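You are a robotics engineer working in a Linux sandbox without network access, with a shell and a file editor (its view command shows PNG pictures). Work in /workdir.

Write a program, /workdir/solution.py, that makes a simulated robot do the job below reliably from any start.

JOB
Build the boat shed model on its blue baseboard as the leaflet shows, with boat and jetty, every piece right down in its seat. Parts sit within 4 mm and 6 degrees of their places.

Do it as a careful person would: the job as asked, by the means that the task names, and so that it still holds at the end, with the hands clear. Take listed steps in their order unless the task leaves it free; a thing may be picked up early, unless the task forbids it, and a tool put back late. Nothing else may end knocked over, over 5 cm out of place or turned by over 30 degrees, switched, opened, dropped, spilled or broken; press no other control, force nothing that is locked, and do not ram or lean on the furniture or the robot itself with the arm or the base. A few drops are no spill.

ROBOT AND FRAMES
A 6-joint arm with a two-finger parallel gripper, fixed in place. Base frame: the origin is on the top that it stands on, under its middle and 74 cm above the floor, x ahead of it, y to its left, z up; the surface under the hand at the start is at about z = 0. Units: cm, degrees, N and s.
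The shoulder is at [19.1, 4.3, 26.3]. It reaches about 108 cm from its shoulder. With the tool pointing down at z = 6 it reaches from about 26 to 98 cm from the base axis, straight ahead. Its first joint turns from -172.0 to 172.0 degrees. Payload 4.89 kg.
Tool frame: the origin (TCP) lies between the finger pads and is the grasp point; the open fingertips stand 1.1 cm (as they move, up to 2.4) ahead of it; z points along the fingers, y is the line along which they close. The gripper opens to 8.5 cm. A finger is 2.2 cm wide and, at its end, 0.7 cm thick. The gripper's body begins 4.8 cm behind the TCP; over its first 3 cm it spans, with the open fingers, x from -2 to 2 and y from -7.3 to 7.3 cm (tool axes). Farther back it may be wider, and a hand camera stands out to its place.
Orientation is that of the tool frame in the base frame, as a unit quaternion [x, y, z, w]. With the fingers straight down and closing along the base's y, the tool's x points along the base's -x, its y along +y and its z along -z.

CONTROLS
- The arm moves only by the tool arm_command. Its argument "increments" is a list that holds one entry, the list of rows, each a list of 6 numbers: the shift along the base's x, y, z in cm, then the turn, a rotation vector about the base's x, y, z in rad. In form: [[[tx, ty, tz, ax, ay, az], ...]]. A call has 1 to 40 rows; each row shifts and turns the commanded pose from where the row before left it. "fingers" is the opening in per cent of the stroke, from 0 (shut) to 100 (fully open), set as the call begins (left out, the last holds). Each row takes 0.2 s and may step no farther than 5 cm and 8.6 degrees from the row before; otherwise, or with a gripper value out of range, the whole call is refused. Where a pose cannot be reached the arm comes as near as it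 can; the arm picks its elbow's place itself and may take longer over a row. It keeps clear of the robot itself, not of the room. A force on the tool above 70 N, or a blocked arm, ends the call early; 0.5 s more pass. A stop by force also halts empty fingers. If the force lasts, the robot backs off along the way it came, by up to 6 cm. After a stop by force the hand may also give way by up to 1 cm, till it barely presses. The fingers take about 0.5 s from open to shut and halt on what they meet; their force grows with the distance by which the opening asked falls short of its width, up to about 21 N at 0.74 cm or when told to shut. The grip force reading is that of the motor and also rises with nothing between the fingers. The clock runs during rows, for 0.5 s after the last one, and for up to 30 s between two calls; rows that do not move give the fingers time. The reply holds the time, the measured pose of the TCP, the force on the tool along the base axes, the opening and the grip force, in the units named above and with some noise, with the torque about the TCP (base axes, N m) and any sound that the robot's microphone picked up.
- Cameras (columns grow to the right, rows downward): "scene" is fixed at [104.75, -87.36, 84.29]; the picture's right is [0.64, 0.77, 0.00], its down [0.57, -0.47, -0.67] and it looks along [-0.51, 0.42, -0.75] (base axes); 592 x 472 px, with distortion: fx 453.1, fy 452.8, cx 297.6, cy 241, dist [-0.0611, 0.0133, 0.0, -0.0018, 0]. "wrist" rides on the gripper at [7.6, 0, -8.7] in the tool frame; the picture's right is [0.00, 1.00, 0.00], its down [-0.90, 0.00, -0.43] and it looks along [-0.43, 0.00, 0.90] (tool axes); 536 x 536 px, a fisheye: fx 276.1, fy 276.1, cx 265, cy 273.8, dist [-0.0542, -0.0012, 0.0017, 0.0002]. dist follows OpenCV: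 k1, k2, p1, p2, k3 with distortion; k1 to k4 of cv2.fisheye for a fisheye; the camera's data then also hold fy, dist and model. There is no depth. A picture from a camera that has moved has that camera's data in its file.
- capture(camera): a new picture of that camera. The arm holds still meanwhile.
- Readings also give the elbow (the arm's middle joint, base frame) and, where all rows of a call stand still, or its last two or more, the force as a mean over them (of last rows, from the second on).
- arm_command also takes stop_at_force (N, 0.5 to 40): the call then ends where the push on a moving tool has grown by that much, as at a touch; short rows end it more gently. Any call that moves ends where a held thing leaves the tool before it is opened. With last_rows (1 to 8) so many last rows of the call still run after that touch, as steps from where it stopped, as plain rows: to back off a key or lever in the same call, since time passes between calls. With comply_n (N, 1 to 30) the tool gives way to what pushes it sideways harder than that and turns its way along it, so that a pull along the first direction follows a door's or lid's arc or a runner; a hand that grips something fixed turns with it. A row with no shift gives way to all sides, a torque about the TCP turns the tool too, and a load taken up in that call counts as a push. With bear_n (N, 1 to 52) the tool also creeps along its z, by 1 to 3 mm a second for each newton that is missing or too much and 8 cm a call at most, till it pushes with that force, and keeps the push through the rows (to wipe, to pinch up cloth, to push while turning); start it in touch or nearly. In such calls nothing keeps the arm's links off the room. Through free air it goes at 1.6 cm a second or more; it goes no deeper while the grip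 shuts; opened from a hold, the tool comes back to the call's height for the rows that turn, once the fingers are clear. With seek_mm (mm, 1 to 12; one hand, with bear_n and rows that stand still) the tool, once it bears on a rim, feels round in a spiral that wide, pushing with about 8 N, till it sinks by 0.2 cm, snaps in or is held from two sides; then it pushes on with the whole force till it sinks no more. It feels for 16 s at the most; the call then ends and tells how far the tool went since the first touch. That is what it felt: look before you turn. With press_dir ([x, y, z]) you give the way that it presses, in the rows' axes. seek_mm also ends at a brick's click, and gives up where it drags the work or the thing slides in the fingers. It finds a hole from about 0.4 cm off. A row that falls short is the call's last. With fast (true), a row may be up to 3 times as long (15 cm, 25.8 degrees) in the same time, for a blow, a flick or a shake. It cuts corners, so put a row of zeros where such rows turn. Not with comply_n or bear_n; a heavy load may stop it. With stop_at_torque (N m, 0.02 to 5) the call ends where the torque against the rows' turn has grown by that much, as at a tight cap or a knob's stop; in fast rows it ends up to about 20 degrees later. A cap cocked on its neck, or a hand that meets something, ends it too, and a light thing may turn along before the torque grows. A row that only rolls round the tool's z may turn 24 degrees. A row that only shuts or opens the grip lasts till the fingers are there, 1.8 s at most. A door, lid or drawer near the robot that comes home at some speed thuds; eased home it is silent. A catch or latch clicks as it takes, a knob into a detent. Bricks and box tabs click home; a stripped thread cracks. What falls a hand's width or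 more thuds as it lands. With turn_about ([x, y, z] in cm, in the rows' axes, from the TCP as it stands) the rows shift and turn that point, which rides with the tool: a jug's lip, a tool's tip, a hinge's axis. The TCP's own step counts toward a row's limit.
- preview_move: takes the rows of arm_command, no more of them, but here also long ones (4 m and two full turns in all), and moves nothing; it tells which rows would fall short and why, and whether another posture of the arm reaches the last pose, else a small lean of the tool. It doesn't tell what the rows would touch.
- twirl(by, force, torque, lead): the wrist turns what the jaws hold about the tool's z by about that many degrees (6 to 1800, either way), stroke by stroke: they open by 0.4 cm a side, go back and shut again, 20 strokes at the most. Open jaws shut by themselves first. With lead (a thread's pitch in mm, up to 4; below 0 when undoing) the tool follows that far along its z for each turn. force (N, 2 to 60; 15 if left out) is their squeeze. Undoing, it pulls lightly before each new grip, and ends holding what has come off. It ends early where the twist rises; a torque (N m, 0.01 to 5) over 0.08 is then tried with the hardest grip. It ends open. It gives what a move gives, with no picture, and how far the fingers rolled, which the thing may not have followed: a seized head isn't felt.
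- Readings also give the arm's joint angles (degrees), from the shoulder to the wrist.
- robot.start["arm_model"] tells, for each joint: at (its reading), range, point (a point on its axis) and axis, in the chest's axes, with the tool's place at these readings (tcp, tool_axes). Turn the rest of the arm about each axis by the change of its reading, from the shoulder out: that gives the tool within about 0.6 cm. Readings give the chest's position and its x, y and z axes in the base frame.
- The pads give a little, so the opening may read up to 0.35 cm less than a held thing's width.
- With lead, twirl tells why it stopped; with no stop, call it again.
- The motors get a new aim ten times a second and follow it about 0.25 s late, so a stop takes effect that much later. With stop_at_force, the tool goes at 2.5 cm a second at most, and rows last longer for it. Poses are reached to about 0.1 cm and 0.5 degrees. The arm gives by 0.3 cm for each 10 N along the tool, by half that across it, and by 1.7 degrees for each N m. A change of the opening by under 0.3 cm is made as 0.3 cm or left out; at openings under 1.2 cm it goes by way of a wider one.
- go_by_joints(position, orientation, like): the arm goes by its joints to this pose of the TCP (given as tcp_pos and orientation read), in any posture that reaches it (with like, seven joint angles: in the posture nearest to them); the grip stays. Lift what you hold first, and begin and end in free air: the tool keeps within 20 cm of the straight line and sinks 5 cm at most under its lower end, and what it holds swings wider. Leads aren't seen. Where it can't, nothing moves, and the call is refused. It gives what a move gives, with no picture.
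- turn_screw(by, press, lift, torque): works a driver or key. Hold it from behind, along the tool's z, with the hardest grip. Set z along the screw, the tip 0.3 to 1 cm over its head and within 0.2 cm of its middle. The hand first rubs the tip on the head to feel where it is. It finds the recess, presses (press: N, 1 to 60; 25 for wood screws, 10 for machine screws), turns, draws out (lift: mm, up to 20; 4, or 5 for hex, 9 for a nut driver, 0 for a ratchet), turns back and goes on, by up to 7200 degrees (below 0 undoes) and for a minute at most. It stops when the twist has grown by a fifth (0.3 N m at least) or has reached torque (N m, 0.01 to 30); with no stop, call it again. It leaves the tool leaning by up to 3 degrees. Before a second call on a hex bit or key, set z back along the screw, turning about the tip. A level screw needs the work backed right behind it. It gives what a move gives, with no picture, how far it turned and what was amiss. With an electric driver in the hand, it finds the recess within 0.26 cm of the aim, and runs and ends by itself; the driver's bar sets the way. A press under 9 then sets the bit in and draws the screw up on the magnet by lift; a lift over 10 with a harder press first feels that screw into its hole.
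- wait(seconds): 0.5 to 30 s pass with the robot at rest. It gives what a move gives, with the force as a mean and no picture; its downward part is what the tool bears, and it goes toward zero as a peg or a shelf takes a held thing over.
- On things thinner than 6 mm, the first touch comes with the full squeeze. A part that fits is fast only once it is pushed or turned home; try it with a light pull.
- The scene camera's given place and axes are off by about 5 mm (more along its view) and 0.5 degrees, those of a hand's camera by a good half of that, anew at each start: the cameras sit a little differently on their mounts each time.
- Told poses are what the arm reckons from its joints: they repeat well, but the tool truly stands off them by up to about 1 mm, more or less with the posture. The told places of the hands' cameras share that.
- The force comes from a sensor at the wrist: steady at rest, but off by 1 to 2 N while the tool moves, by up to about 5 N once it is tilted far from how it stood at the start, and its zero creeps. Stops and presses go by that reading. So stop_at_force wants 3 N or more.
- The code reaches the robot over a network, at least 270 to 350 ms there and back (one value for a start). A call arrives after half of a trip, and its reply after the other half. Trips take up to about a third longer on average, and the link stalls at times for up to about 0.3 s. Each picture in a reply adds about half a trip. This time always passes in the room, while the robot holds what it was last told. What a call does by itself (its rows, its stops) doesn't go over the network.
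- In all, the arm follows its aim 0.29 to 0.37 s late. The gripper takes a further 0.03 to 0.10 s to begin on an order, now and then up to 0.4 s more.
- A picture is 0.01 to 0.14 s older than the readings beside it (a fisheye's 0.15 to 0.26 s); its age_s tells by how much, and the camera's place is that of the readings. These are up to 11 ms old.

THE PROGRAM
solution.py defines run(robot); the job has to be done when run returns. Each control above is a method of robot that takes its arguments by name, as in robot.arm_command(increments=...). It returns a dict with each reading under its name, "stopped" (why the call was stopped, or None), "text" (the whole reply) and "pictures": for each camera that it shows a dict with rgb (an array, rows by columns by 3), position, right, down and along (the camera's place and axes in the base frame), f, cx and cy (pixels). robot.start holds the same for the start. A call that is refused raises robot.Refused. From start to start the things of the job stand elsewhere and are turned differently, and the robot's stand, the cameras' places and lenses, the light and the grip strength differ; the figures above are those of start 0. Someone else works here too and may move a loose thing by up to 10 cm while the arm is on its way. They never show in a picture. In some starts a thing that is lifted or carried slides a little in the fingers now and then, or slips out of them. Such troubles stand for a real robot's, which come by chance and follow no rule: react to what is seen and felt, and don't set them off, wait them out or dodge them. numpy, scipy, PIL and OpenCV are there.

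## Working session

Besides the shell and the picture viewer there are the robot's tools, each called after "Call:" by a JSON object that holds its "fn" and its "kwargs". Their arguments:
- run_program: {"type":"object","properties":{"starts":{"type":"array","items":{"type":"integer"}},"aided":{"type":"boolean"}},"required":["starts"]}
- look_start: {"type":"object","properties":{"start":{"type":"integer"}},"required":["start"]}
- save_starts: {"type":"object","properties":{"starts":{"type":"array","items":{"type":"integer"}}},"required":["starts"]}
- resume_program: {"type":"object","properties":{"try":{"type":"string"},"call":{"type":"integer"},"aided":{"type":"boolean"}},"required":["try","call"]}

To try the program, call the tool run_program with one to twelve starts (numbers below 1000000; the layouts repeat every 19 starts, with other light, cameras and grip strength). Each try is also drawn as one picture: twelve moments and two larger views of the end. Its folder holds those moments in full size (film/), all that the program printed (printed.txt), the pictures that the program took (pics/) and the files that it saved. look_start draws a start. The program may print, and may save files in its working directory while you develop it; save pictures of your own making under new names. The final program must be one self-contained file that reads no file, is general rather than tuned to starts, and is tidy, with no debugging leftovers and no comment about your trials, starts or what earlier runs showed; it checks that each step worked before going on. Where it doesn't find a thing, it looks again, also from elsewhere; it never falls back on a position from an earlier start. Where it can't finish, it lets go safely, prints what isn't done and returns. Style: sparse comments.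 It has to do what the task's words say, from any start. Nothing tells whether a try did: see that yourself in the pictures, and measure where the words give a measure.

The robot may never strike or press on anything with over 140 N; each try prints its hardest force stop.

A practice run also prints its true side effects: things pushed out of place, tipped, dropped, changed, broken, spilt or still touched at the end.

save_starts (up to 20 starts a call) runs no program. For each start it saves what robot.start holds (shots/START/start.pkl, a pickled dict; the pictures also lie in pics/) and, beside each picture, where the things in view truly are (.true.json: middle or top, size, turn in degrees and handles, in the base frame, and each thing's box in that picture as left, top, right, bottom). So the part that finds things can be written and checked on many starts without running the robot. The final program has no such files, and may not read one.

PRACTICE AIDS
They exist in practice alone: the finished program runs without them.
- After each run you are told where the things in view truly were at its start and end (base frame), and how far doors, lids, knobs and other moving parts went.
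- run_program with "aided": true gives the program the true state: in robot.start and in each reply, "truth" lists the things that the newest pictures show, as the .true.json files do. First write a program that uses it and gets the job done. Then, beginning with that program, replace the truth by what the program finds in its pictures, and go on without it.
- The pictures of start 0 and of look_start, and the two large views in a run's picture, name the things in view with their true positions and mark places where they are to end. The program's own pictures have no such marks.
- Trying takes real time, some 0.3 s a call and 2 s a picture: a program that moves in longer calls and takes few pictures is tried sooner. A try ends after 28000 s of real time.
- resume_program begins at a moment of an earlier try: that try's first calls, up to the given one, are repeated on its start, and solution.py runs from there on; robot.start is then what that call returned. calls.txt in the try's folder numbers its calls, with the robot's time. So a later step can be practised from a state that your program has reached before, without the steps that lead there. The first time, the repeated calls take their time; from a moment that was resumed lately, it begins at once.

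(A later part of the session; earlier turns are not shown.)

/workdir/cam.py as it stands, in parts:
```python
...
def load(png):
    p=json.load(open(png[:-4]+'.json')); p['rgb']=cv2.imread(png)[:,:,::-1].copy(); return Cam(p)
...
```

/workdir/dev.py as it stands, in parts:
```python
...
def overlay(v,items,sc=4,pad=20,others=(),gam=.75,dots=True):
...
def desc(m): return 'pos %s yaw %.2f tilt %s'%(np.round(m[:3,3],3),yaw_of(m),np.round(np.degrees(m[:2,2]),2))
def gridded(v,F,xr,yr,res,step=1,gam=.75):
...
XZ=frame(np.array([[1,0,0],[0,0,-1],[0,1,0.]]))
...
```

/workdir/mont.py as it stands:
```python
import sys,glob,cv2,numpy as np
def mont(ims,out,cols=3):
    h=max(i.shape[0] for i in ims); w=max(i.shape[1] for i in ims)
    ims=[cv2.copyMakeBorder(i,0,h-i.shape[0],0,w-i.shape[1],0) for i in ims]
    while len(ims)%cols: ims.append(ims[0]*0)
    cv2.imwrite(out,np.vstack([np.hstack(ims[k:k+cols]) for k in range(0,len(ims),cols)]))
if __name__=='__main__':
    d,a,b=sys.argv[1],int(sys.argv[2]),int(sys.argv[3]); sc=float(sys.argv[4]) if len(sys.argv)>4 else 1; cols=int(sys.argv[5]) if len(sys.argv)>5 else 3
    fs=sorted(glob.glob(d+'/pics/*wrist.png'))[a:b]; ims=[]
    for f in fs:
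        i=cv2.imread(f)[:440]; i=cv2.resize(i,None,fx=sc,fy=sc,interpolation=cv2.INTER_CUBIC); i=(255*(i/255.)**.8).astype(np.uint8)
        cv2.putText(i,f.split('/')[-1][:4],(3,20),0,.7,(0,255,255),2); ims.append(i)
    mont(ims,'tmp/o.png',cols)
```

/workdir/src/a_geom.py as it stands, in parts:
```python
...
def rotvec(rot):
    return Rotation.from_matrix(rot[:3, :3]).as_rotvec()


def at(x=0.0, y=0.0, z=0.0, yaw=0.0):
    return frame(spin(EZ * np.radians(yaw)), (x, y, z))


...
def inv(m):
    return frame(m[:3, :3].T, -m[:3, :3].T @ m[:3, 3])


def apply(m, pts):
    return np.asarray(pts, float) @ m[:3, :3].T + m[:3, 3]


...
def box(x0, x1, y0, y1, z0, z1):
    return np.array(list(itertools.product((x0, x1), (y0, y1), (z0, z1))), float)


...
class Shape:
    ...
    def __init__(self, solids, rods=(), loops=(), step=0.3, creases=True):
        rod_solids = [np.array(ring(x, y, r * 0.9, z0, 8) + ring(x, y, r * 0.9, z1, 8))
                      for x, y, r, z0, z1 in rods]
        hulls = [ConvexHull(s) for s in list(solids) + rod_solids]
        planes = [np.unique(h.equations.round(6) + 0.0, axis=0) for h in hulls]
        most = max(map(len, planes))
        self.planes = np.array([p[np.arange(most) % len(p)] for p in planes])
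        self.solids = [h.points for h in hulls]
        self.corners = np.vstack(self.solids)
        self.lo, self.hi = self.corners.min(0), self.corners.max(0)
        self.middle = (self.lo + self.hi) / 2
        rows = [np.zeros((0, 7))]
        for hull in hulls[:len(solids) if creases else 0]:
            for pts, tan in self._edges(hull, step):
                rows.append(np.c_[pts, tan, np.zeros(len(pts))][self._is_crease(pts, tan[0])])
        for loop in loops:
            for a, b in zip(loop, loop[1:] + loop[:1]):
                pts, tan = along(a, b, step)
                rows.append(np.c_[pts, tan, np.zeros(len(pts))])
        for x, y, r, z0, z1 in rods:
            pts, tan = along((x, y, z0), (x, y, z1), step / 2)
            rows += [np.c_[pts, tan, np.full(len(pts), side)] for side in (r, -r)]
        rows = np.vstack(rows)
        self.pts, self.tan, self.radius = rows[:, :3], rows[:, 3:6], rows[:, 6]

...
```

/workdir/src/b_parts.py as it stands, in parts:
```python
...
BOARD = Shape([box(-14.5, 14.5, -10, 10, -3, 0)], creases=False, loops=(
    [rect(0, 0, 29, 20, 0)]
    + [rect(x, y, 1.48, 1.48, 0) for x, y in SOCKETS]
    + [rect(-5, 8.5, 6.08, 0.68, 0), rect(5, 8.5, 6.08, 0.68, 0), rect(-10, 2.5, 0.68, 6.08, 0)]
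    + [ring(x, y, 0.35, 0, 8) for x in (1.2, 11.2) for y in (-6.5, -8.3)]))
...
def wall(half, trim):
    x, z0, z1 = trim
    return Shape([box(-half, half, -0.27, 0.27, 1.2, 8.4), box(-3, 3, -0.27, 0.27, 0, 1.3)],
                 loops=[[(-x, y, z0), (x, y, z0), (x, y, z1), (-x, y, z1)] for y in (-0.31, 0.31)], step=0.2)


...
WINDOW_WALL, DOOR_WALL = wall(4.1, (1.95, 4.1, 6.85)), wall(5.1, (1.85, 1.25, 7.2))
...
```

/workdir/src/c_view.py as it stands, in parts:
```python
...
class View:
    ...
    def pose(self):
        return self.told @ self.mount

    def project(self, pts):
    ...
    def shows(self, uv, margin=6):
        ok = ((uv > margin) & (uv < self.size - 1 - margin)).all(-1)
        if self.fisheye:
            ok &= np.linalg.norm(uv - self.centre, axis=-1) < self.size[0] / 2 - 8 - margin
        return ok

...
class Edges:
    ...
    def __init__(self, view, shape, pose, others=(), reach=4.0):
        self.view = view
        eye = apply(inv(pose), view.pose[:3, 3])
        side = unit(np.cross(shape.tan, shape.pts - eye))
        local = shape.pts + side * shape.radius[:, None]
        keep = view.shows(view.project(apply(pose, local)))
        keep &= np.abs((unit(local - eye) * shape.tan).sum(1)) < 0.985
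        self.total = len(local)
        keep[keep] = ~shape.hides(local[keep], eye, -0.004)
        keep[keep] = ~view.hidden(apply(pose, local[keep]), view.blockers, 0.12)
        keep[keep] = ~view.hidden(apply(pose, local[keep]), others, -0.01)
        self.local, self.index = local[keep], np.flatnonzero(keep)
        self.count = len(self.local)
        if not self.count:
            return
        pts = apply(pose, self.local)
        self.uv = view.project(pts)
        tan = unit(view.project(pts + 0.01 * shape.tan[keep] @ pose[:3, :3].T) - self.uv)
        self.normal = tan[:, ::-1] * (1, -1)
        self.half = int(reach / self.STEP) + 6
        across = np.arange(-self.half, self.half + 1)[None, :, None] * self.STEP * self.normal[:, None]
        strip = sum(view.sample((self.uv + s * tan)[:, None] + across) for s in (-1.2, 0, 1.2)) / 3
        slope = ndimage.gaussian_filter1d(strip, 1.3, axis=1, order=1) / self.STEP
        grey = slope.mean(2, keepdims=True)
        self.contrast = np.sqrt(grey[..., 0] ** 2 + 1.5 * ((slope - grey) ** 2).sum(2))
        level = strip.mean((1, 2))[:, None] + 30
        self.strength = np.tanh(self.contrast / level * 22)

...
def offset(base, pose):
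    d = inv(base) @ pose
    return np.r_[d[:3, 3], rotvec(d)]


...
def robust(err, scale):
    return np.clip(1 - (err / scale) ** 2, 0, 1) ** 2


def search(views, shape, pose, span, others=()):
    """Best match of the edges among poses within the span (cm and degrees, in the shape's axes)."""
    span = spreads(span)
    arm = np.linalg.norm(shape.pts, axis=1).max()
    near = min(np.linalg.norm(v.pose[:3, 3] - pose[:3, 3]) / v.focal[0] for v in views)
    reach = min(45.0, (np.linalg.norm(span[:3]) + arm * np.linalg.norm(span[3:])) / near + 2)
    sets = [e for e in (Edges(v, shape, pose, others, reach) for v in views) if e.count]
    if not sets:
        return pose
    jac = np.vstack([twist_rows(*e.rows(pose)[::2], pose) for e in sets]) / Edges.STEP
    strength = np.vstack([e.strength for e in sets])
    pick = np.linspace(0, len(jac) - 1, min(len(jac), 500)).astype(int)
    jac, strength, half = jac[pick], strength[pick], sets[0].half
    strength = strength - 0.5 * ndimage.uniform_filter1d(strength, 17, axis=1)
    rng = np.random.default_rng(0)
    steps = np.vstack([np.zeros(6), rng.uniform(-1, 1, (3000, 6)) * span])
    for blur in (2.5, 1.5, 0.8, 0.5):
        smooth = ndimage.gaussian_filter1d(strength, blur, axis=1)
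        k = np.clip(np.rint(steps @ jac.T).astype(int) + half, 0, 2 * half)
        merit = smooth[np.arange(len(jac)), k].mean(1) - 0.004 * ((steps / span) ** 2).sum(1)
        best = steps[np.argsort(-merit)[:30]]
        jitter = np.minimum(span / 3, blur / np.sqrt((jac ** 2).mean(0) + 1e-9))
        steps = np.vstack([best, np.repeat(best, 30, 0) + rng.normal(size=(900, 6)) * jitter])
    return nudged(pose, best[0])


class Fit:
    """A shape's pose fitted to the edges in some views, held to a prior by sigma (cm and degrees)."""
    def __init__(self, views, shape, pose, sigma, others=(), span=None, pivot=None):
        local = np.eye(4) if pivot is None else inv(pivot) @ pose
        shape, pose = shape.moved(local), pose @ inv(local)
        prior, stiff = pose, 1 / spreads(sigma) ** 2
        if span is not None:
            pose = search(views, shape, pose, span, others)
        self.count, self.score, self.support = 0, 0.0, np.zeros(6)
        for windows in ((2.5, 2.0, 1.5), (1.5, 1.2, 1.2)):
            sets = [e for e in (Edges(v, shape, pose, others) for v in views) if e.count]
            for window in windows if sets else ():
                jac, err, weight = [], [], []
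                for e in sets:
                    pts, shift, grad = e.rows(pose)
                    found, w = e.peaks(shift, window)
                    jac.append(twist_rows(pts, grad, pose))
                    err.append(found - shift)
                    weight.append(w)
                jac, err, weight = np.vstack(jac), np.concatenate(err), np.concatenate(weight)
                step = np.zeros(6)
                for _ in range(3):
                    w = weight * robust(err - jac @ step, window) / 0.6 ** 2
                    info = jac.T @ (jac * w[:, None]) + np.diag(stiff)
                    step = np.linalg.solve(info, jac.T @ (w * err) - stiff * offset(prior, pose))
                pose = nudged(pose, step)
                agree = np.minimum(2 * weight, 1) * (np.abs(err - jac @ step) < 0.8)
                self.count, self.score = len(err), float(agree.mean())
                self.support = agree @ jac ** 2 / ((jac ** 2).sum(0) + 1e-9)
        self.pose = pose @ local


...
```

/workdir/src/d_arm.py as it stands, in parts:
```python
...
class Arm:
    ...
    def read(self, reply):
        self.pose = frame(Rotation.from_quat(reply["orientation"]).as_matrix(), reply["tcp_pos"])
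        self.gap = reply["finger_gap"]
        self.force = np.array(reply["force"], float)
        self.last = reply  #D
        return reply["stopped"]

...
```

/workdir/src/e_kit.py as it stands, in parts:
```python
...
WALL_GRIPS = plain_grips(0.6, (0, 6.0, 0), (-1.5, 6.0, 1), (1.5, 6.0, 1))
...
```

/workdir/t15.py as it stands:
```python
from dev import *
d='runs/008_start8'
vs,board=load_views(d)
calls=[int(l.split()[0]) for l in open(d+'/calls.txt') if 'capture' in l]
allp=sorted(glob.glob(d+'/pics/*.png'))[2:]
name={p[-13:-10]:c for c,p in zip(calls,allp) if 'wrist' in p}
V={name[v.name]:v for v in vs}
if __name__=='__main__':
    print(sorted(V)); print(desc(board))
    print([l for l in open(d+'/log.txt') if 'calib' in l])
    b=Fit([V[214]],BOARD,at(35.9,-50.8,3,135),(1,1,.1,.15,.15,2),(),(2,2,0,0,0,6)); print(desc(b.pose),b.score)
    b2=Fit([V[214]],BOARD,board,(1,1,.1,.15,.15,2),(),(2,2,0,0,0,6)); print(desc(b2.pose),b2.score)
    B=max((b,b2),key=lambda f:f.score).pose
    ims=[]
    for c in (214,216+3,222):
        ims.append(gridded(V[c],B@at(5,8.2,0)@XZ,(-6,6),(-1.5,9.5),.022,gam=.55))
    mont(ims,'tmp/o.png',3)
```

```bash
cd /workdir && cat > t16.py <<'E'
from dev import *
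np.set_printoptions(precision=2)
L=pickle.load(open('runs/010_start%s/steps.pkl'%sys.argv[1],'rb'))
last=None;out=''
for tag,cmd,p,t in L[int(sys.argv[2]):int(sys.argv[3])]:
    if tag=='go': P0=p; print('GO',desc(p)); continue
    if tag!=last and tag not in('after','down','up'): print(out); out=tag+': '
    last=tag
    d=(p[:3,3]-P0[:3,3])*10; r=np.degrees(rotvec(p@inv(P0)))
    f=lambda v,n=1:'('+','.join('%.*f'%(n,x) for x in v)+')'
    if tag=='joints': G=cmd[:3]; out+='miss'+f((p[:3,3]-G)*10)+f(cmd[3:],2)
    elif tag in('after','down','up'): out+=' '+tag+f((p[:3,3]-G)*10)
    elif tag[0]=='r': out+=f(r)+(f(d) if len(out)<10 else '')
    else: out+=f(d)
print(out)
E
python3 t16.py 8 0 242; python3 t16.py 3 0 121
```

```text
GO pos [ 34.98 -50.02  24.89] yaw 139.87 tilt [ 0.22 -0.08]

wait: (0.0,0.0,0.0)(0.0,0.0,0.0)
still: (0.0,0.0,0.0)(0.0,0.0,0.0)
t0: (0.0,0.0,0.0)(0.0,0.0,0.0)(0.0,0.0,0.0)(1.0,-0.5,1.2)(1.0,-0.5,1.2)(1.0,-0.5,1.2)(1.3,0.5,1.0)(1.3,0.5,1.0)(1.3,0.5,1.0)(2.3,-0.1,1.2)(2.3,-0.1,1.2)(2.2,-0.1,1.2)(2.3,-0.1,1.2)(2.2,-0.1,1.2)(2.3,-0.1,1.2)(3.6,0.1,0.8)
t1: (3.6,0.1,0.9)(3.6,0.1,0.9)(2.8,0.7,0.8)(2.8,0.7,0.8)(2.8,0.7,0.8)(2.8,0.7,0.8)(3.5,1.4,1.1)(3.5,1.4,1.1)(3.5,1.4,1.1)(3.5,1.4,1.1)(3.5,1.4,1.1)(3.4,1.9,0.9)(3.4,1.9,0.9)(3.8,2.9,0.6)(3.8,2.9,0.6)(2.9,3.3,0.7)
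t2: (2.9,3.3,0.7)(3.0,3.3,0.7)(3.0,3.4,0.7)(3.1,3.3,1.7)(3.1,3.3,1.7)(3.1,3.3,1.7)(3.1,3.3,1.7)(3.1,3.3,1.7)(2.8,3.4,2.7)(2.8,3.4,2.7)(2.8,3.4,2.7)(2.8,3.4,2.7)(2.8,3.4,2.7)(2.7,3.5,3.5)(2.7,3.5,3.5)(2.8,3.5,3.5)
r3: (0.0,0.1,-0.0)(2.8,3.5,3.5)(0.6,0.3,0.0)(0.6,0.3,0.0)(0.6,0.3,0.0)(0.6,0.3,0.0)(0.7,0.2,0.1)(1.1,-0.0,0.1)(1.1,-0.0,0.1)(1.3,0.5,0.1)(1.8,0.2,0.2)(1.8,0.2,0.2)(1.8,0.2,0.2)
r4: (1.8,0.2,0.2)(2.8,3.0,3.5)(1.9,0.6,0.2)(1.9,0.6,0.2)(1.9,0.6,0.2)(1.9,0.6,0.2)(1.9,1.3,0.0)(1.9,1.3,0.0)(1.9,1.3,0.0)(1.9,1.3,0.0)(2.1,1.8,0.0)(2.1,1.8,0.0)(1.7,2.1,0.0)
r5: (1.7,2.1,0.0)(3.1,3.0,3.4)(1.7,1.9,0.5)(1.7,1.9,0.5)(1.7,1.9,0.5)(1.7,2.1,1.0)(1.7,2.1,1.0)(1.7,2.1,1.0)(1.7,2.1,1.0)(1.7,1.9,1.5)(1.7,1.9,1.5)(1.7,1.9,1.5)(1.7,2.1,2.1)
joints: miss(0.4,0.1,0.1)(0.12,-0.32,0.08) after(0.5,0.2,-0.0) down(0.1,-0.5,-10.5) up(0.1,-0.3,-0.4)
joints: miss(0.3,-0.6,0.1)(-0.02,0.10,-0.06) after(0.2,-0.5,0.2) down(0.0,-0.2,-10.3) up(0.0,-0.1,-0.4)
joints: miss(-0.2,0.0,0.3)(-0.19,0.10,0.10) after(-0.2,0.0,0.1) down(0.0,0.0,-9.9) up(-0.1,0.2,0.2)
joints: miss(0.3,-0.2,0.0)(-0.03,-0.10,-0.23) after(0.2,-0.2,0.1) down(-0.4,0.1,-10.5) up(-0.2,0.3,-0.3)
joints: miss(-0.5,0.0,0.2)(-0.01,-0.01,-0.18) after(-0.6,0.0,0.2) down(-0.1,-0.2,-10.0) up(-0.2,0.1,0.2)
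joints: miss(0.2,0.2,-0.3)(0.01,0.13,-0.11) after(0.3,0.3,-0.2) down(0.2,0.2,-9.7) up(0.3,-0.0,0.0)
joints: miss(-0.2,0.4,0.4)(0.08,-0.05,-0.04) after(-0.2,0.3,0.3) down(-0.0,0.0,-10.2) up(-0.1,0.4,-0.6)
GO pos [ 49.97 -62.08  22.  ] yaw -159.85 tilt [-0.25  0.07]
joints: miss(-0.1,-0.1,-0.4)(0.07,-0.13,0.08) after(-0.1,0.1,-0.5) down(0.2,-0.2,-9.9) up(0.2,0.3,-0.0)
wait: (0.0,0.0,0.0)(0.0,0.0,0.0)
still: (0.0,0.0,0.0)(0.0,0.0,0.0)
t0: (0.0,0.0,0.0)(0.0,0.0,0.0)(0.0,0.0,0.0)(0.0,0.0,0.0)(1.4,0.2,-0.1)(1.4,0.2,-0.1)(1.4,0.2,-0.1)(1.4,0.2,0.0)(1.4,0.2,-0.1)(2.3,0.0,-0.1)(2.3,0.0,-0.1)(2.3,0.0,-0.1)(2.3,0.0,-0.1)(2.3,0.0,-0.1)(2.9,0.8,-0.1)(3.6,0.2,-0.2)
t1: (3.6,0.2,-0.2)(3.6,0.2,-0.2)(2.8,0.7,0.0)(2.8,0.7,0.0)(2.8,0.7,0.0)(3.2,1.7,-0.1)(3.2,1.7,-0.1)(3.2,1.7,-0.1)(3.1,1.7,-0.1)(3.1,1.7,-0.1)(3.1,1.7,-0.1)(3.1,2.9,-0.4)(3.1,2.9,-0.4)(3.1,2.9,-0.4)(3.1,2.9,-0.4)(3.1,2.9,-0.4)
t2: (3.1,2.9,-0.4)(3.1,2.9,0.6)(3.1,2.9,0.6)(3.1,2.9,0.6)(3.1,2.9,0.6)(3.1,2.9,0.6)(3.0,3.0,1.6)(3.0,3.0,1.6)(3.0,3.0,1.6)(3.0,3.0,1.6)(3.0,3.0,1.6)(2.9,3.0,2.7)(2.9,3.0,2.7)(3.0,3.0,2.7)(3.0,3.0,2.7)(2.9,3.0,2.7)
r3: (0.4,-0.3,0.0)(3.2,3.1,2.9)(0.4,-0.3,0.0)(0.4,-0.3,0.0)(0.4,-0.3,0.0)(1.1,-0.2,0.0)(1.1,-0.2,0.0)(1.1,-0.2,0.0)(1.1,-0.2,0.0)(1.5,-0.4,0.0)(1.5,-0.4,0.0)(1.5,-0.4,0.0)(1.8,-0.0,0.0)
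r4: (1.8,-0.0,0.0)(3.2,2.9,2.9)(1.8,-0.0,0.0)(1.8,-0.0,0.0)(2.0,0.4,0.0)(2.0,0.4,0.0)(2.0,0.4,0.0)(1.9,1.2,0.0)(1.9,1.2,0.0)(1.9,1.2,0.0)(1.9,1.2,0.0)(1.9,1.2,0.0)(2.2,1.5,0.0)
r5: (2.2,1.5,0.0)(2.7,3.4,2.8)(2.2,1.5,0.0)(2.2,1.5,0.0)(2.2,1.6,0.5)(2.2,1.6,0.5)(2.2,1.6,0.5)(2.2,1.5,1.1)(2.2,1.5,1.1)(2.2,1.5,1.1)(2.2,1.5,1.5)(2.2,1.5,1.5)(2.2,1.5,1.5)
joints: miss(-0.1,-0.1,0.1)(-0.01,-0.20,0.05) after(-0.1,-0.1,0.1) down(-0.1,0.2,-10.0) up(0.1,-0.1,0.1)
joints: miss(-0.7,0.2,-0.7)(0.04,0.15,-0.00) after(-0.6,0.3,-0.6) down(-0.1,-0.0,-9.6) up(-0.2,0.1,0.3)
joints: miss(-0.3,0.4,-0.5)(0.33,0.18,0.22) after(-0.3,0.4,-0.4) down(-0.3,0.4,-9.6) up(0.2,0.1,0.5)
joints: miss(-0.1,-0.2,-0.3)(-0.10,-0.19,-0.13) after(-0.1,-0.1,-0.4) down(-0.0,0.1,-10.4) up(-0.0,-0.1,-0.1)
joints: miss(-0.1,-0.4,0.1)(0.21,-0.12,-0.09) after(-0.1,-0.4,0.2) down(0.1,-0.1,-10.2) up(0.1,-0.2,0.0)
joints: miss(-0.1,0.0,-0.3)(-0.08,-0.10,0.31) after(-0.1,-0.1,-0.3) down(-0.1,-0.2,-9.9) up(-0.4,0.2,0.0)
joints: miss(-0.2,0.1,-0.2)(0.05,0.16,0.07) after(-0.2,0.2,-0.3) down(-0.4,0.1,-9.7) up(-0.3,0.3,0.5)
joints: miss(0.2,0.2,0.4)(0.28,0.10,-0.05) after(0.1,0.2,0.5) down(0.3,-0.0,-10.0) up(0.4,0.2,-0.5)
GO pos [ 35.04 -49.98  24.99] yaw 140.01 tilt [-0.14  0.29]

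wait: (0.0,0.0,0.1)(0.0,0.0,0.0)
still: (0.0,0.0,0.0)(0.0,0.0,0.1)
t0: (0.0,0.0,0.1)(0.0,0.0,0.1)(0.0,0.0,0.1)(0.0,0.0,0.1)(1.2,-0.1,0.3)(1.2,-0.1,0.3)(1.2,-0.1,0.3)(1.2,-0.1,0.3)(1.2,-0.1,0.3)(2.1,-0.4,0.0)(2.1,-0.4,0.1)(2.1,-0.4,0.1)(2.0,-0.4,0.1)(2.1,-0.4,0.1)(2.0,-0.4,0.1)(3.1,-0.3,0.2)
t1: (3.1,-0.3,0.2)(3.1,0.5,0.1)(3.1,0.5,0.1)(3.1,0.5,0.1)(3.1,0.5,0.1)(3.1,0.5,0.1)(3.4,1.4,0.0)(3.4,1.4,0.0)(3.4,1.4,0.0)(3.4,1.4,0.0)(3.4,1.4,0.0)(2.5,2.7,0.1)(2.6,2.8,0.0)(2.5,2.8,0.0)(2.6,2.7,0.0)(2.5,2.8,0.0)
t2: (2.5,2.8,0.0)(2.5,2.7,0.0)(2.5,2.8,1.1)(2.5,2.8,1.0)(2.5,2.8,1.0)(2.5,2.8,1.0)(2.5,2.8,1.0)(2.4,2.7,1.9)(2.4,2.7,1.9)(2.4,2.7,1.9)(2.4,2.7,1.9)(2.4,2.7,1.9)(2.5,2.7,3.2)(2.5,2.7,3.2)(2.5,2.7,3.2)(2.5,2.7,3.2)
r3: (0.0,0.0,0.0)(2.5,2.7,3.2)(0.0,0.0,0.0)(0.0,0.0,0.0)(0.5,-0.0,-0.0)(0.5,-0.0,-0.0)(0.5,-0.0,-0.0)(0.5,-0.0,-0.0)(1.0,-0.1,-0.0)(1.0,-0.1,-0.0)(1.0,-0.1,-0.0)(1.4,-0.3,-0.0)(1.4,-0.3,-0.0)
r4: (1.4,0.2,-0.0)(2.8,3.0,3.0)(1.4,0.2,-0.0)(1.4,0.2,-0.0)(1.4,0.2,-0.0)(1.6,0.8,-0.0)(1.6,0.8,-0.0)(1.6,0.8,-0.0)(1.7,1.2,-0.0)(1.7,1.2,-0.0)(1.7,1.2,-0.0)(1.7,1.2,-0.0)(1.2,1.7,0.0)
r5: (1.2,1.7,0.0)(3.0,3.1,2.9)(1.2,1.7,0.0)(1.3,1.8,0.5)(1.3,1.8,0.5)(1.3,1.8,0.5)(1.3,1.8,0.9)(1.3,1.8,0.9)(1.3,1.8,0.9)(1.3,1.8,0.9)(1.3,1.8,1.5)(1.3,1.8,1.5)(1.3,1.8,1.5)
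joints: miss(0.2,0.3,0.1)(0.02,0.08,-0.14) after(0.2,0.4,-0.0) down(0.5,0.3,-10.3) up(0.6,0.3,-0.1)
joints: miss(0.4,-0.1,0.2)(0.27,-0.12,-0.17) after(0.2,-0.2,0.2) down(0.3,-0.0,-10.0) up(0.1,0.1,0.6)
joints: miss(-0.2,0.2,0.4)(0.06,0.13,-0.11) after(-0.2,0.3,0.2) down(-0.2,0.2,-9.8) up(0.0,0.3,0.1)
joints: miss(-0.0,-0.2,-0.3)(-0.16,0.19,-0.08) after(-0.1,-0.3,-0.3) down(0.1,-0.5,-10.4) up(0.2,-0.2,-0.1)
joints: miss(0.1,0.5,0.4)(0.10,-0.05,-0.07) after(0.1,0.5,0.3) down(0.3,0.0,-9.9) up(0.3,0.3,-0.1)
joints: miss(0.3,0.2,-0.4)(-0.14,0.06,-0.01) after(0.3,0.3,-0.4) down(0.3,0.3,-9.7) up(0.2,0.6,0.2)
joints: miss(0.1,0.5,-0.4)(0.11,-0.31,0.07) after(0.1,0.4,-0.4) down(0.1,0.2,-9.6) up(0.2,0.3,0.0)
joints: miss(0.1,-0.2,0.1)(0.07,-0.13,0.19) after(0.2,-0.1,-0.0) down(0.3,-0.2,-10.5) up(0.3,-0.2,-0.6)
```

```bash
cd /workdir && cat > t17.py <<'E'
from t15 import *
ims=[]
W=at(65.8,-55.1,.5,135); D=at(58.7,-62.2,.5,135)
sv=[V[c] for c in (13,15,17,19,21,24,26,28,30,32,34)]
f=Fit(sv+[V[84],V[107]],WINDOW_WALL,W,(1,1,.1,.3,.3,5),(),(.4,.4,0,0,0,2)); print(desc(f.pose),f.score); W=f.pose
f=Fit(sv+[V[84]],DOOR_WALL,D,(1,1,.1,.3,.3,5),(),(.4,.4,0,0,0,2)); print(desc(f.pose),f.score); D=f.pose
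def best(P,cs,n):
    o=[]
    for c in cs:
        v=V[c]; e=apply(inv(P),v.pose[:3,3])-(0,0,4)
        if v.shows(v.project(apply(P,WINDOW_WALL.corners))).all(): o.append((abs(e[1])/np.linalg.norm(e)**2,c,np.sign(e[1])))
    return sorted(o)[::-1][:n]
for P,cs,n in ((W,V,2),(D,[c for c in V if c<85],2)):
  for q,c,s in best(P,cs,n):
    print(c,q,s); ims.append(gridded(V[c],P@at(0,s*.3,0)@XZ,(-6,6),(-.5,9.5),.016,gam=.55))
mont(ims,'tmp/o.png',2)
E
python3 t17.py
```

```text
pos [ 65.762 -55.089   0.579] yaw 135.16 tilt [-0.34 -0.28] 0.7984532713890076
pos [ 58.594 -62.161   0.535] yaw 135.02 tilt [0.39 0.07] 0.7744002938270569
166 0.02307754632519755 1.0
84 0.021599828389808146 1.0
24 0.011920204972096036 1.0
26 0.010637965247730441 1.0
```

View /workdir/tmp/o.png

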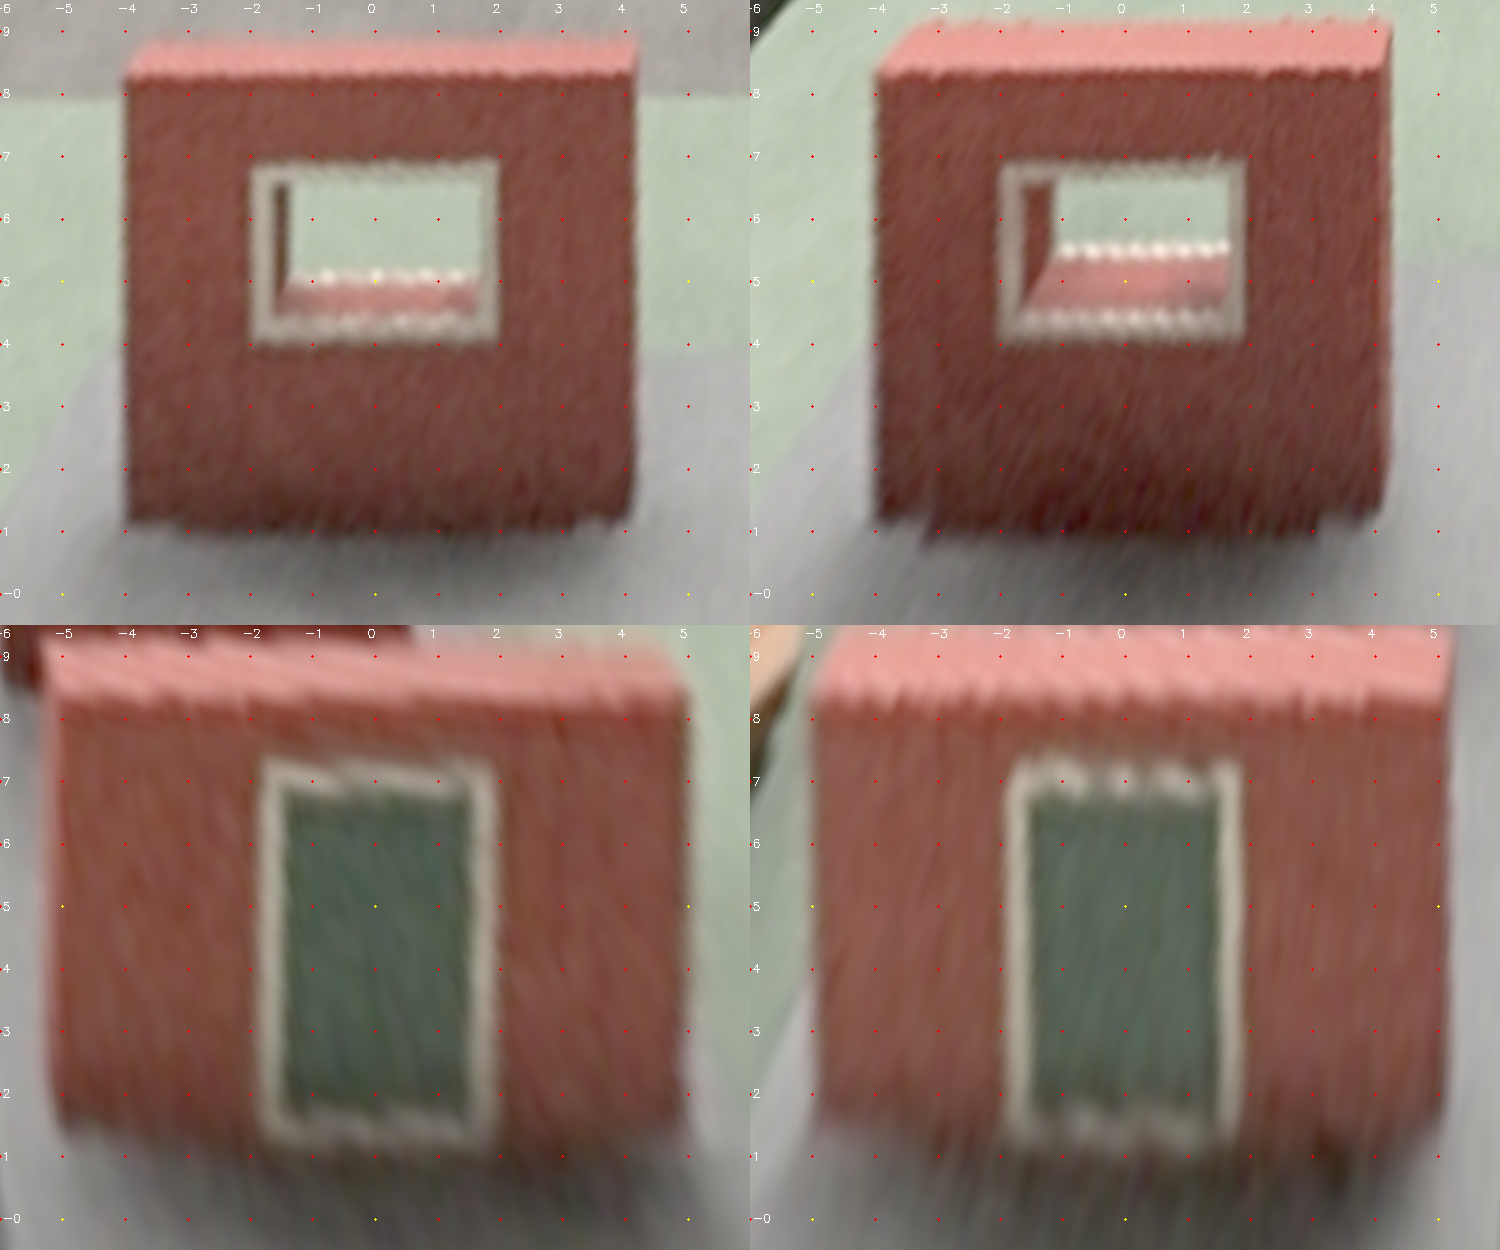

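```bash
cd /workdir && cat > t18.py <<'E'
from t15 import *
ims=[]
for c,S in ((91,DOOR_WALL),(93,DOOR_WALL),(114,WINDOW_WALL),(116,WINDOW_WALL)):
    v=V[c]; P=v.tool@inv(WALL_GRIPS[0].tool)
    piv=v.tool@at(z=1.4)
    f=Fit([v],S,P,(.2,.05,.2,.3,5,.4),(),(.3,.1,.3,0,6,0),piv)
    print(c,offset(piv,f.pose@inv(P)@piv)*(1,1,1,57,57,57),f.score)
    ims.append(overlay(v,[(S,P)],4,15)); ims.append(overlay(v,[(S,f.pose)],4,15))
mont(ims,'tmp/o.png',8)
E
python3 t18.py
```

```text
91 [ 0.076 -0.043 -0.176  0.216  2.149 -0.035] 0.7062801122665405
93 [ 0.053 -0.02  -0.192  0.244  2.41  -0.021] 0.7314090132713318
114 [ 0.388  0.005 -0.6    0.359  4.762 -0.09 ] 0.6029139757156372
116 [ 0.43  -0.011 -0.677  0.191  5.264 -0.443] 0.7876689434051514
```

View /workdir/tmp/o.png

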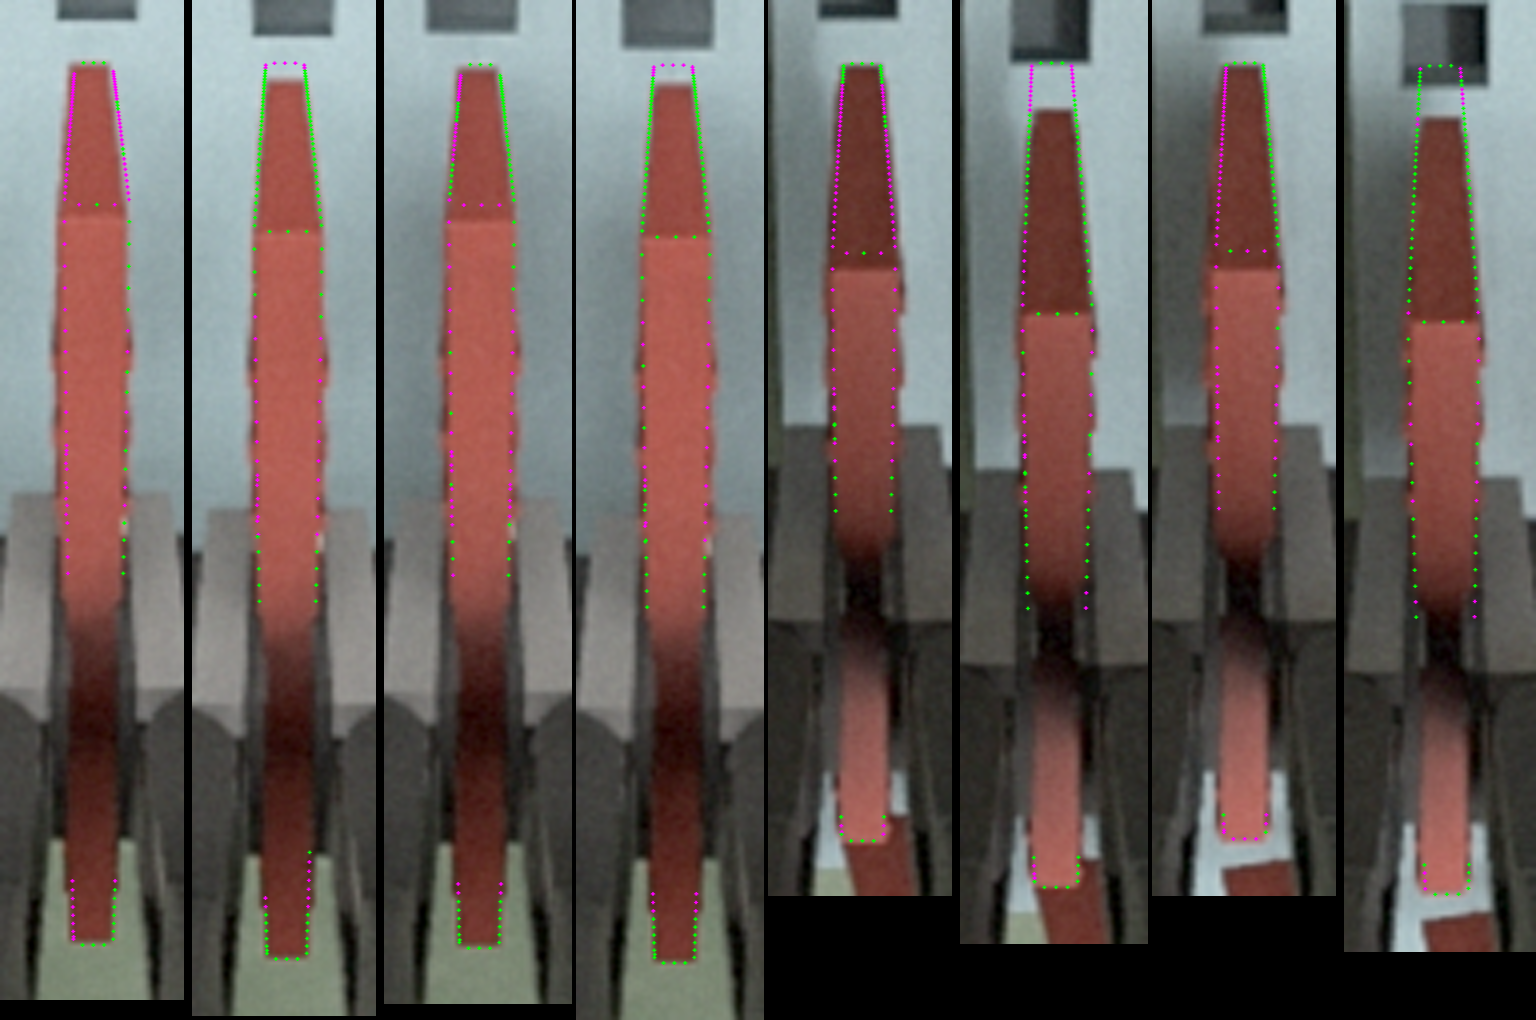

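```bash
cd /workdir && python3 - <<'E'
import re
p='src/a_geom.py'; s=open(p).read()
s=s.replace("""        rows = np.vstack(rows)
        self.pts,""","""        self.edge = np.repeat(np.arange(len(rows)), [len(r) for r in rows])
        rows = np.vstack(rows)
        self.pts,""")
open(p,'w').write(s)
p='src/b_parts.py'; s=open(p).read()
s=s.replace("box(-half, half, -0.27, 0.27, 1.2, 8.4), box(-3, 3, -0.27, 0.27, 0, 1.3)","box(-half, half, -0.3, 0.3, 1.2, 8.4), box(-3, 3, -0.3, 0.3, 0, 1.3)").replace("for y in (-0.31, 0.31)], step=0.2","for y in (-0.33, 0.33)], step=0.15")
open(p,'w').write(s)
p='src/c_view.py'; s=open(p).read()
s=s.replace("""        self.local, self.index = local[keep], np.flatnonzero(keep)
""","""        self.local, edge = local[keep], shape.edge[keep]
        # The points of one edge share their error, so a long edge counts little more than a short one.
        self.vote = 1 / (1 + np.bincount(edge)[edge] / 5)
""")
s=s.replace("""    strength = np.vstack([e.strength for e in sets])
    pick = np.linspace(0, len(jac) - 1, min(len(jac), 500)).astype(int)
    jac, strength, half = jac[pick], strength[pick], sets[0].half
""","""    strength = np.vstack([e.strength for e in sets])
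    votes = np.cumsum(np.concatenate([e.vote for e in sets]))
    pick = np.searchsorted(votes, np.linspace(0, votes[-1], min(2 * len(jac), 400)))
    jac, strength, half = jac[pick], strength[pick], sets[0].half
""")
s=s.replace("""                step = np.zeros(6)
                for _ in range(3):
                    w = weight * robust(err - jac @ step, window) / 0.6 ** 2
""","""                vote, step = np.concatenate([e.vote for e in sets]), np.zeros(6)
                for _ in range(3):
                    w = vote * weight * robust(err - jac @ step, window) / 0.4 ** 2
""")
s=s.replace("""                self.count, self.score = len(err), float(agree.mean())
                self.support = agree @ jac ** 2 / ((jac ** 2).sum(0) + 1e-9)
""","""                self.count, self.score = len(err), float(agree @ vote / vote.sum())
                self.support = (agree * vote) @ jac ** 2 / (vote @ jac ** 2 + 1e-9)
""")
open(p,'w').write(s)
E
cat > t18.py <<'E'
from t15 import *
np.set_printoptions(precision=2)
g=lambda k:k.grips[0].tool
B=at(34.56,-49.58,3,130.45)
for c,k in ((52,jetty),(54,jetty),(71,rowing_boat),(73,rowing_boat),(91,door_wall),(93,door_wall),(114,window_wall),(116,window_wall),(134,post),(212,post),(214,post),(231,post),(233,post),(271,beam),(273,beam),(290,roof_truss)):
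    v=V[c]; piv=v.tool@at(z=1.4)
    fs=[]
    for t in (0,180):
        P=v.tool@at(yaw=t)@inv(g(k))
        fs.append((Fit([v],k.shape,P,(.2,.05,.2,.3,3,.4),(),(.3,.1,.3,0,4,0),piv),P))
    f,P=max(fs,key=lambda f:f[0].score)
    b=Fit([v],BOARD,B,(1,1,.1,.15,.15,2),[(k.shape,f.pose)],(.8,.8,0,0,0,2))
    print(c,k.name,offset(piv,f.pose@inv(P)@piv)*(1,1,1,57,57,57),round(f.score,2),f.support[[0,2,4]],'board',offset(B,b.pose)*(1,1,1,57,57,57),round(b.score,2))
for c,k,P in ((84,door_wall,at(58.6,-62.16,.5,135)),(105,window_wall,at(62.2,-58.7,.5,135)),(107,window_wall,at(62.2,-58.7,.5,135))):
    f=Fit([V[c]],k.shape,P,(1,1,.04,.15,.15,6),(),(1,1,0,0,0,5)); print(c,desc(f.pose),f.score,f.support)
E
python3 t18.py; grep -a 'stopped' runs/008_start8/log.txt | sed -n '1p;3p;4p' | cut -c1-600; cat t9.py
```

```text
52 jetty [-0.24  0.05 -0.1  -0.08  9.13 -0.48] 0.52 [0.28 0.58 0.53] board [-0.03 -0.02  0.01  0.02 -0.14 -0.06] 0.96
54 jetty [-0.13  0.07  0.01  0.02  0.58 -0.05] 0.52 [0.67 0.81 0.88] board [-0.07  0.01 -0.01 -0.02 -0.15 -0.  ] 0.95
71 boat [-0.09  0.03  0.08  0.05 -0.37 -0.12] 0.96 [0.95 0.96 0.96] board [ 0.04  0.01  0.04 -0.07 -0.11  0.01] 0.89
73 boat [-0.08  0.04  0.07  0.04 -0.39 -0.09] 0.96 [0.95 0.97 0.96] board [ 0.02  0.02  0.06 -0.01 -0.06  0.02] 0.86
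91 door wall [-0.09 -0.04  0.06  0.13  0.64 -0.06] 0.86 [1. 1. 1.] board [ 0.02 -0.    0.06 -0.02 -0.09  0.01] 0.84
93 door wall [-0.12 -0.01  0.07  0.22  0.73 -0.05] 0.88 [1. 1. 1.] board [-0.02  0.01  0.03  0.03 -0.14 -0.02] 0.91
114 window wall [-0.09  0.01 -0.04  0.21  0.93  0.19] 0.7 [1. 1. 1.] board [ 0.01  0.02 -0.01 -0.03 -0.07  0.  ] 0.67
116 window wall [-0.1  -0.03 -0.05  0.24  1.03  0.31] 0.73 [1. 1. 1.] board [-0.    0.01  0.01 -0.03 -0.08  0.03] 0.65
134 post [-0.08 -0.03  0.03  0.29 -0.56 -0.  ] 0.8 [0.86 0.94 0.57] board [ 0.02  0.03  0.08 -0.06 -0.14  0.06] 0.71
212 post [-0.02  0.    0.06  0.15 -0.69 -0.04] 0.98 [0.97 0.97 0.99] board [-0.03  0.02  0.02 -0.03 -0.14 -0.02] 0.59
214 post [ 0.05 -0.02  0.06  0.28  0.75  0.05] 0.92 [0.88 0.84 0.99] board [-0.    0.01  0.06 -0.1  -0.12  0.07] 0.61
231 post [-0.06  0.02  0.06  0.3  -0.52  0.01] 0.99 [1. 1. 1.] board [ 0.    0.02  0.01  0.04 -0.2  -0.11] 0.57
233 post [-0.01  0.02  0.05  0.27  0.92 -0.07] 0.97 [1. 1. 1.] board [-0.01 -0.01  0.03 -0.03 -0.    0.07] 0.47
271 beam [-0.05  0.03 -0.   -0.01 -0.13  0.28] 0.92 [0.83 0.98 0.94] board [ 0.    0.    0.03 -0.04 -0.18 -0.09] 0.57
273 beam [-0.07  0.01  0.03 -0.01  0.38  0.14] 1.0 [1. 1. 1.] board [-0.03  0.02  0.06 -0.06 -0.1  -0.08] 0.62
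290 truss [-0.02  0.01  0.04  0.03 -2.97  0.04] 0.47 [0.48 0.59 0.67] board [ 0.3   0.69  0.1  -0.01  0.02  2.36] 0.27
84 pos [ 58.7  -62.24   0.46] yaw 134.50 tilt [ 0.07 -0.05] 0.7859277293462851 [1.   0.77 1.   0.75 1.   0.81]
105 pos [ 62.24 -58.63   0.5 ] yaw 135.18 tilt [ 0.1  -0.03] 0.9462220948096526 [1.   0.93 1.   0.9  1.   0.92]
107 pos [ 62.24 -58.64   0.46] yaw 135.03 tilt [ 0.11 -0.03] 0.9100120408398901 [1.   0.88 1.   0.86 1.   0.91]
  77 #39 stopped stopped in row 12: the force on the tool changed by as much as was asked; the commanded pose now lies on the row's line, as far along as the tool got [0.3 0.1 0.5]
 102 #56 stopped stopped in row 27: the force on the tool changed by as much as was asked; the commanded pose now lies on the row's line, as far along as the tool got [ 0.5 -0.5  0.9]
 104 #57 stopped stopped in row 5: the force on the tool changed by as much as was asked; the commanded pose now lies on the row's line, as far along as the tool got [ 0.6 -0.4  1.3]
from dev import *
from kin import truth
import time
PALE=((.24,.32),(-.24,-.08),(-.7,.6)); TAN=((.32,.42),(-.45,-.14),(-1.2,.6)); RED=((.65,1.3),(-.15,.12),(-2.3,-.2))
WHITE=((.12,.2),(.0,.14),(.15,1.1)); TEAK=((.37,.62),(-.3,0),(-1.2,.35)); DARK=((.26,.48),(-.25,.06),(-2.1,.1))
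def marks(shape,pose,zs,n=24):
    c=apply(pose,shape.corners); lo,hi=c.min(0),c.max(0)
    g=np.array(list(itertools.product(np.arange(-12,12.1,.25),np.arange(-5,5.1,.25),zs)))
    g=g[shape.depth(apply(inv(pose),g))>.22]
    out=[g[np.linalg.norm(g[:,:2],axis=1).argmin()]]; d=np.linalg.norm(g-out[0],axis=1)
    while len(out)<n and d.max()>.8:
        out.append(g[d.argmax()]); d=np.minimum(d,np.linalg.norm(g-out[-1],axis=1))
    return np.c_[out,np.ones(len(out))]
K=[('truss',TRUSS,PALE,.4,(1.3,2.8,4.3,5.8),180,3),('beam',BEAM,TAN,0,(.9,),180,2),('purlin',PURLIN,DARK,0,(1.5,),180,3),('door wall',DOOR_WALL,RED,.5,(2.5,5,8.3),180,1),('window wall',WINDOW_WALL,RED,.5,(2.5,5,8.3),180,2),
('post',POST,PALE,.4,(3,5,7,9.4),90,6),('jetty',JETTY,TEAK,0,(3.5,),180,1),('rowing',BOAT,WHITE,0,(2.0,),360,1)]
for st in map(int,sys.argv[1:]):
    vs,board=load_views('runs/006_start%d'%st)
    vs=vs[5:11]; area=(board[:2,3]-(45,50)),(board[:2,3]+(55,55))
    for name,shape,col,foot,zs,per,n in K:
        t0=time.time(); m=marks(shape,at(z=foot),zs)
        if name=='rowing': m=np.vstack([m,[(x,y,2,-2) for x in(-5,0,5) for y in (-4.5,4.5)]])
        c=spot(vs,col,m,area,n+2,per); t1=time.time()
        tr=[t for t in truth(st) if name in t['name']]
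        for me,x,y,yaw in c:
            fs=[Fit(vs,shape,at(x,y,foot,yaw+d),(1,1,.1,.3,.3,10),span=(.7,.7,0,0,0,15 if name=='post' else 4)) for d in ((0,30,60) if name=='post' else (0,180) if name=='rowing' else (0,))]
            f=max(fs,key=lambda f:f.score)
            e=min([(np.hypot(*(f.pose[:2,3]-t['centre'][:2])),wrap(yaw_of(f.pose)-t['yaw'],per)) for t in tr]+[(99,0)])
            print(st,name,'merit %.2f moved %.2f score %.2f n %d z %.2f err %.2f %.1f'%(me,np.hypot(*(f.pose[:2,3]-(x,y))),f.score,f.count,f.pose[2,3],*e))
        print('  t %.1f %.1f'%(t1-t0,time.time()-t1))
```

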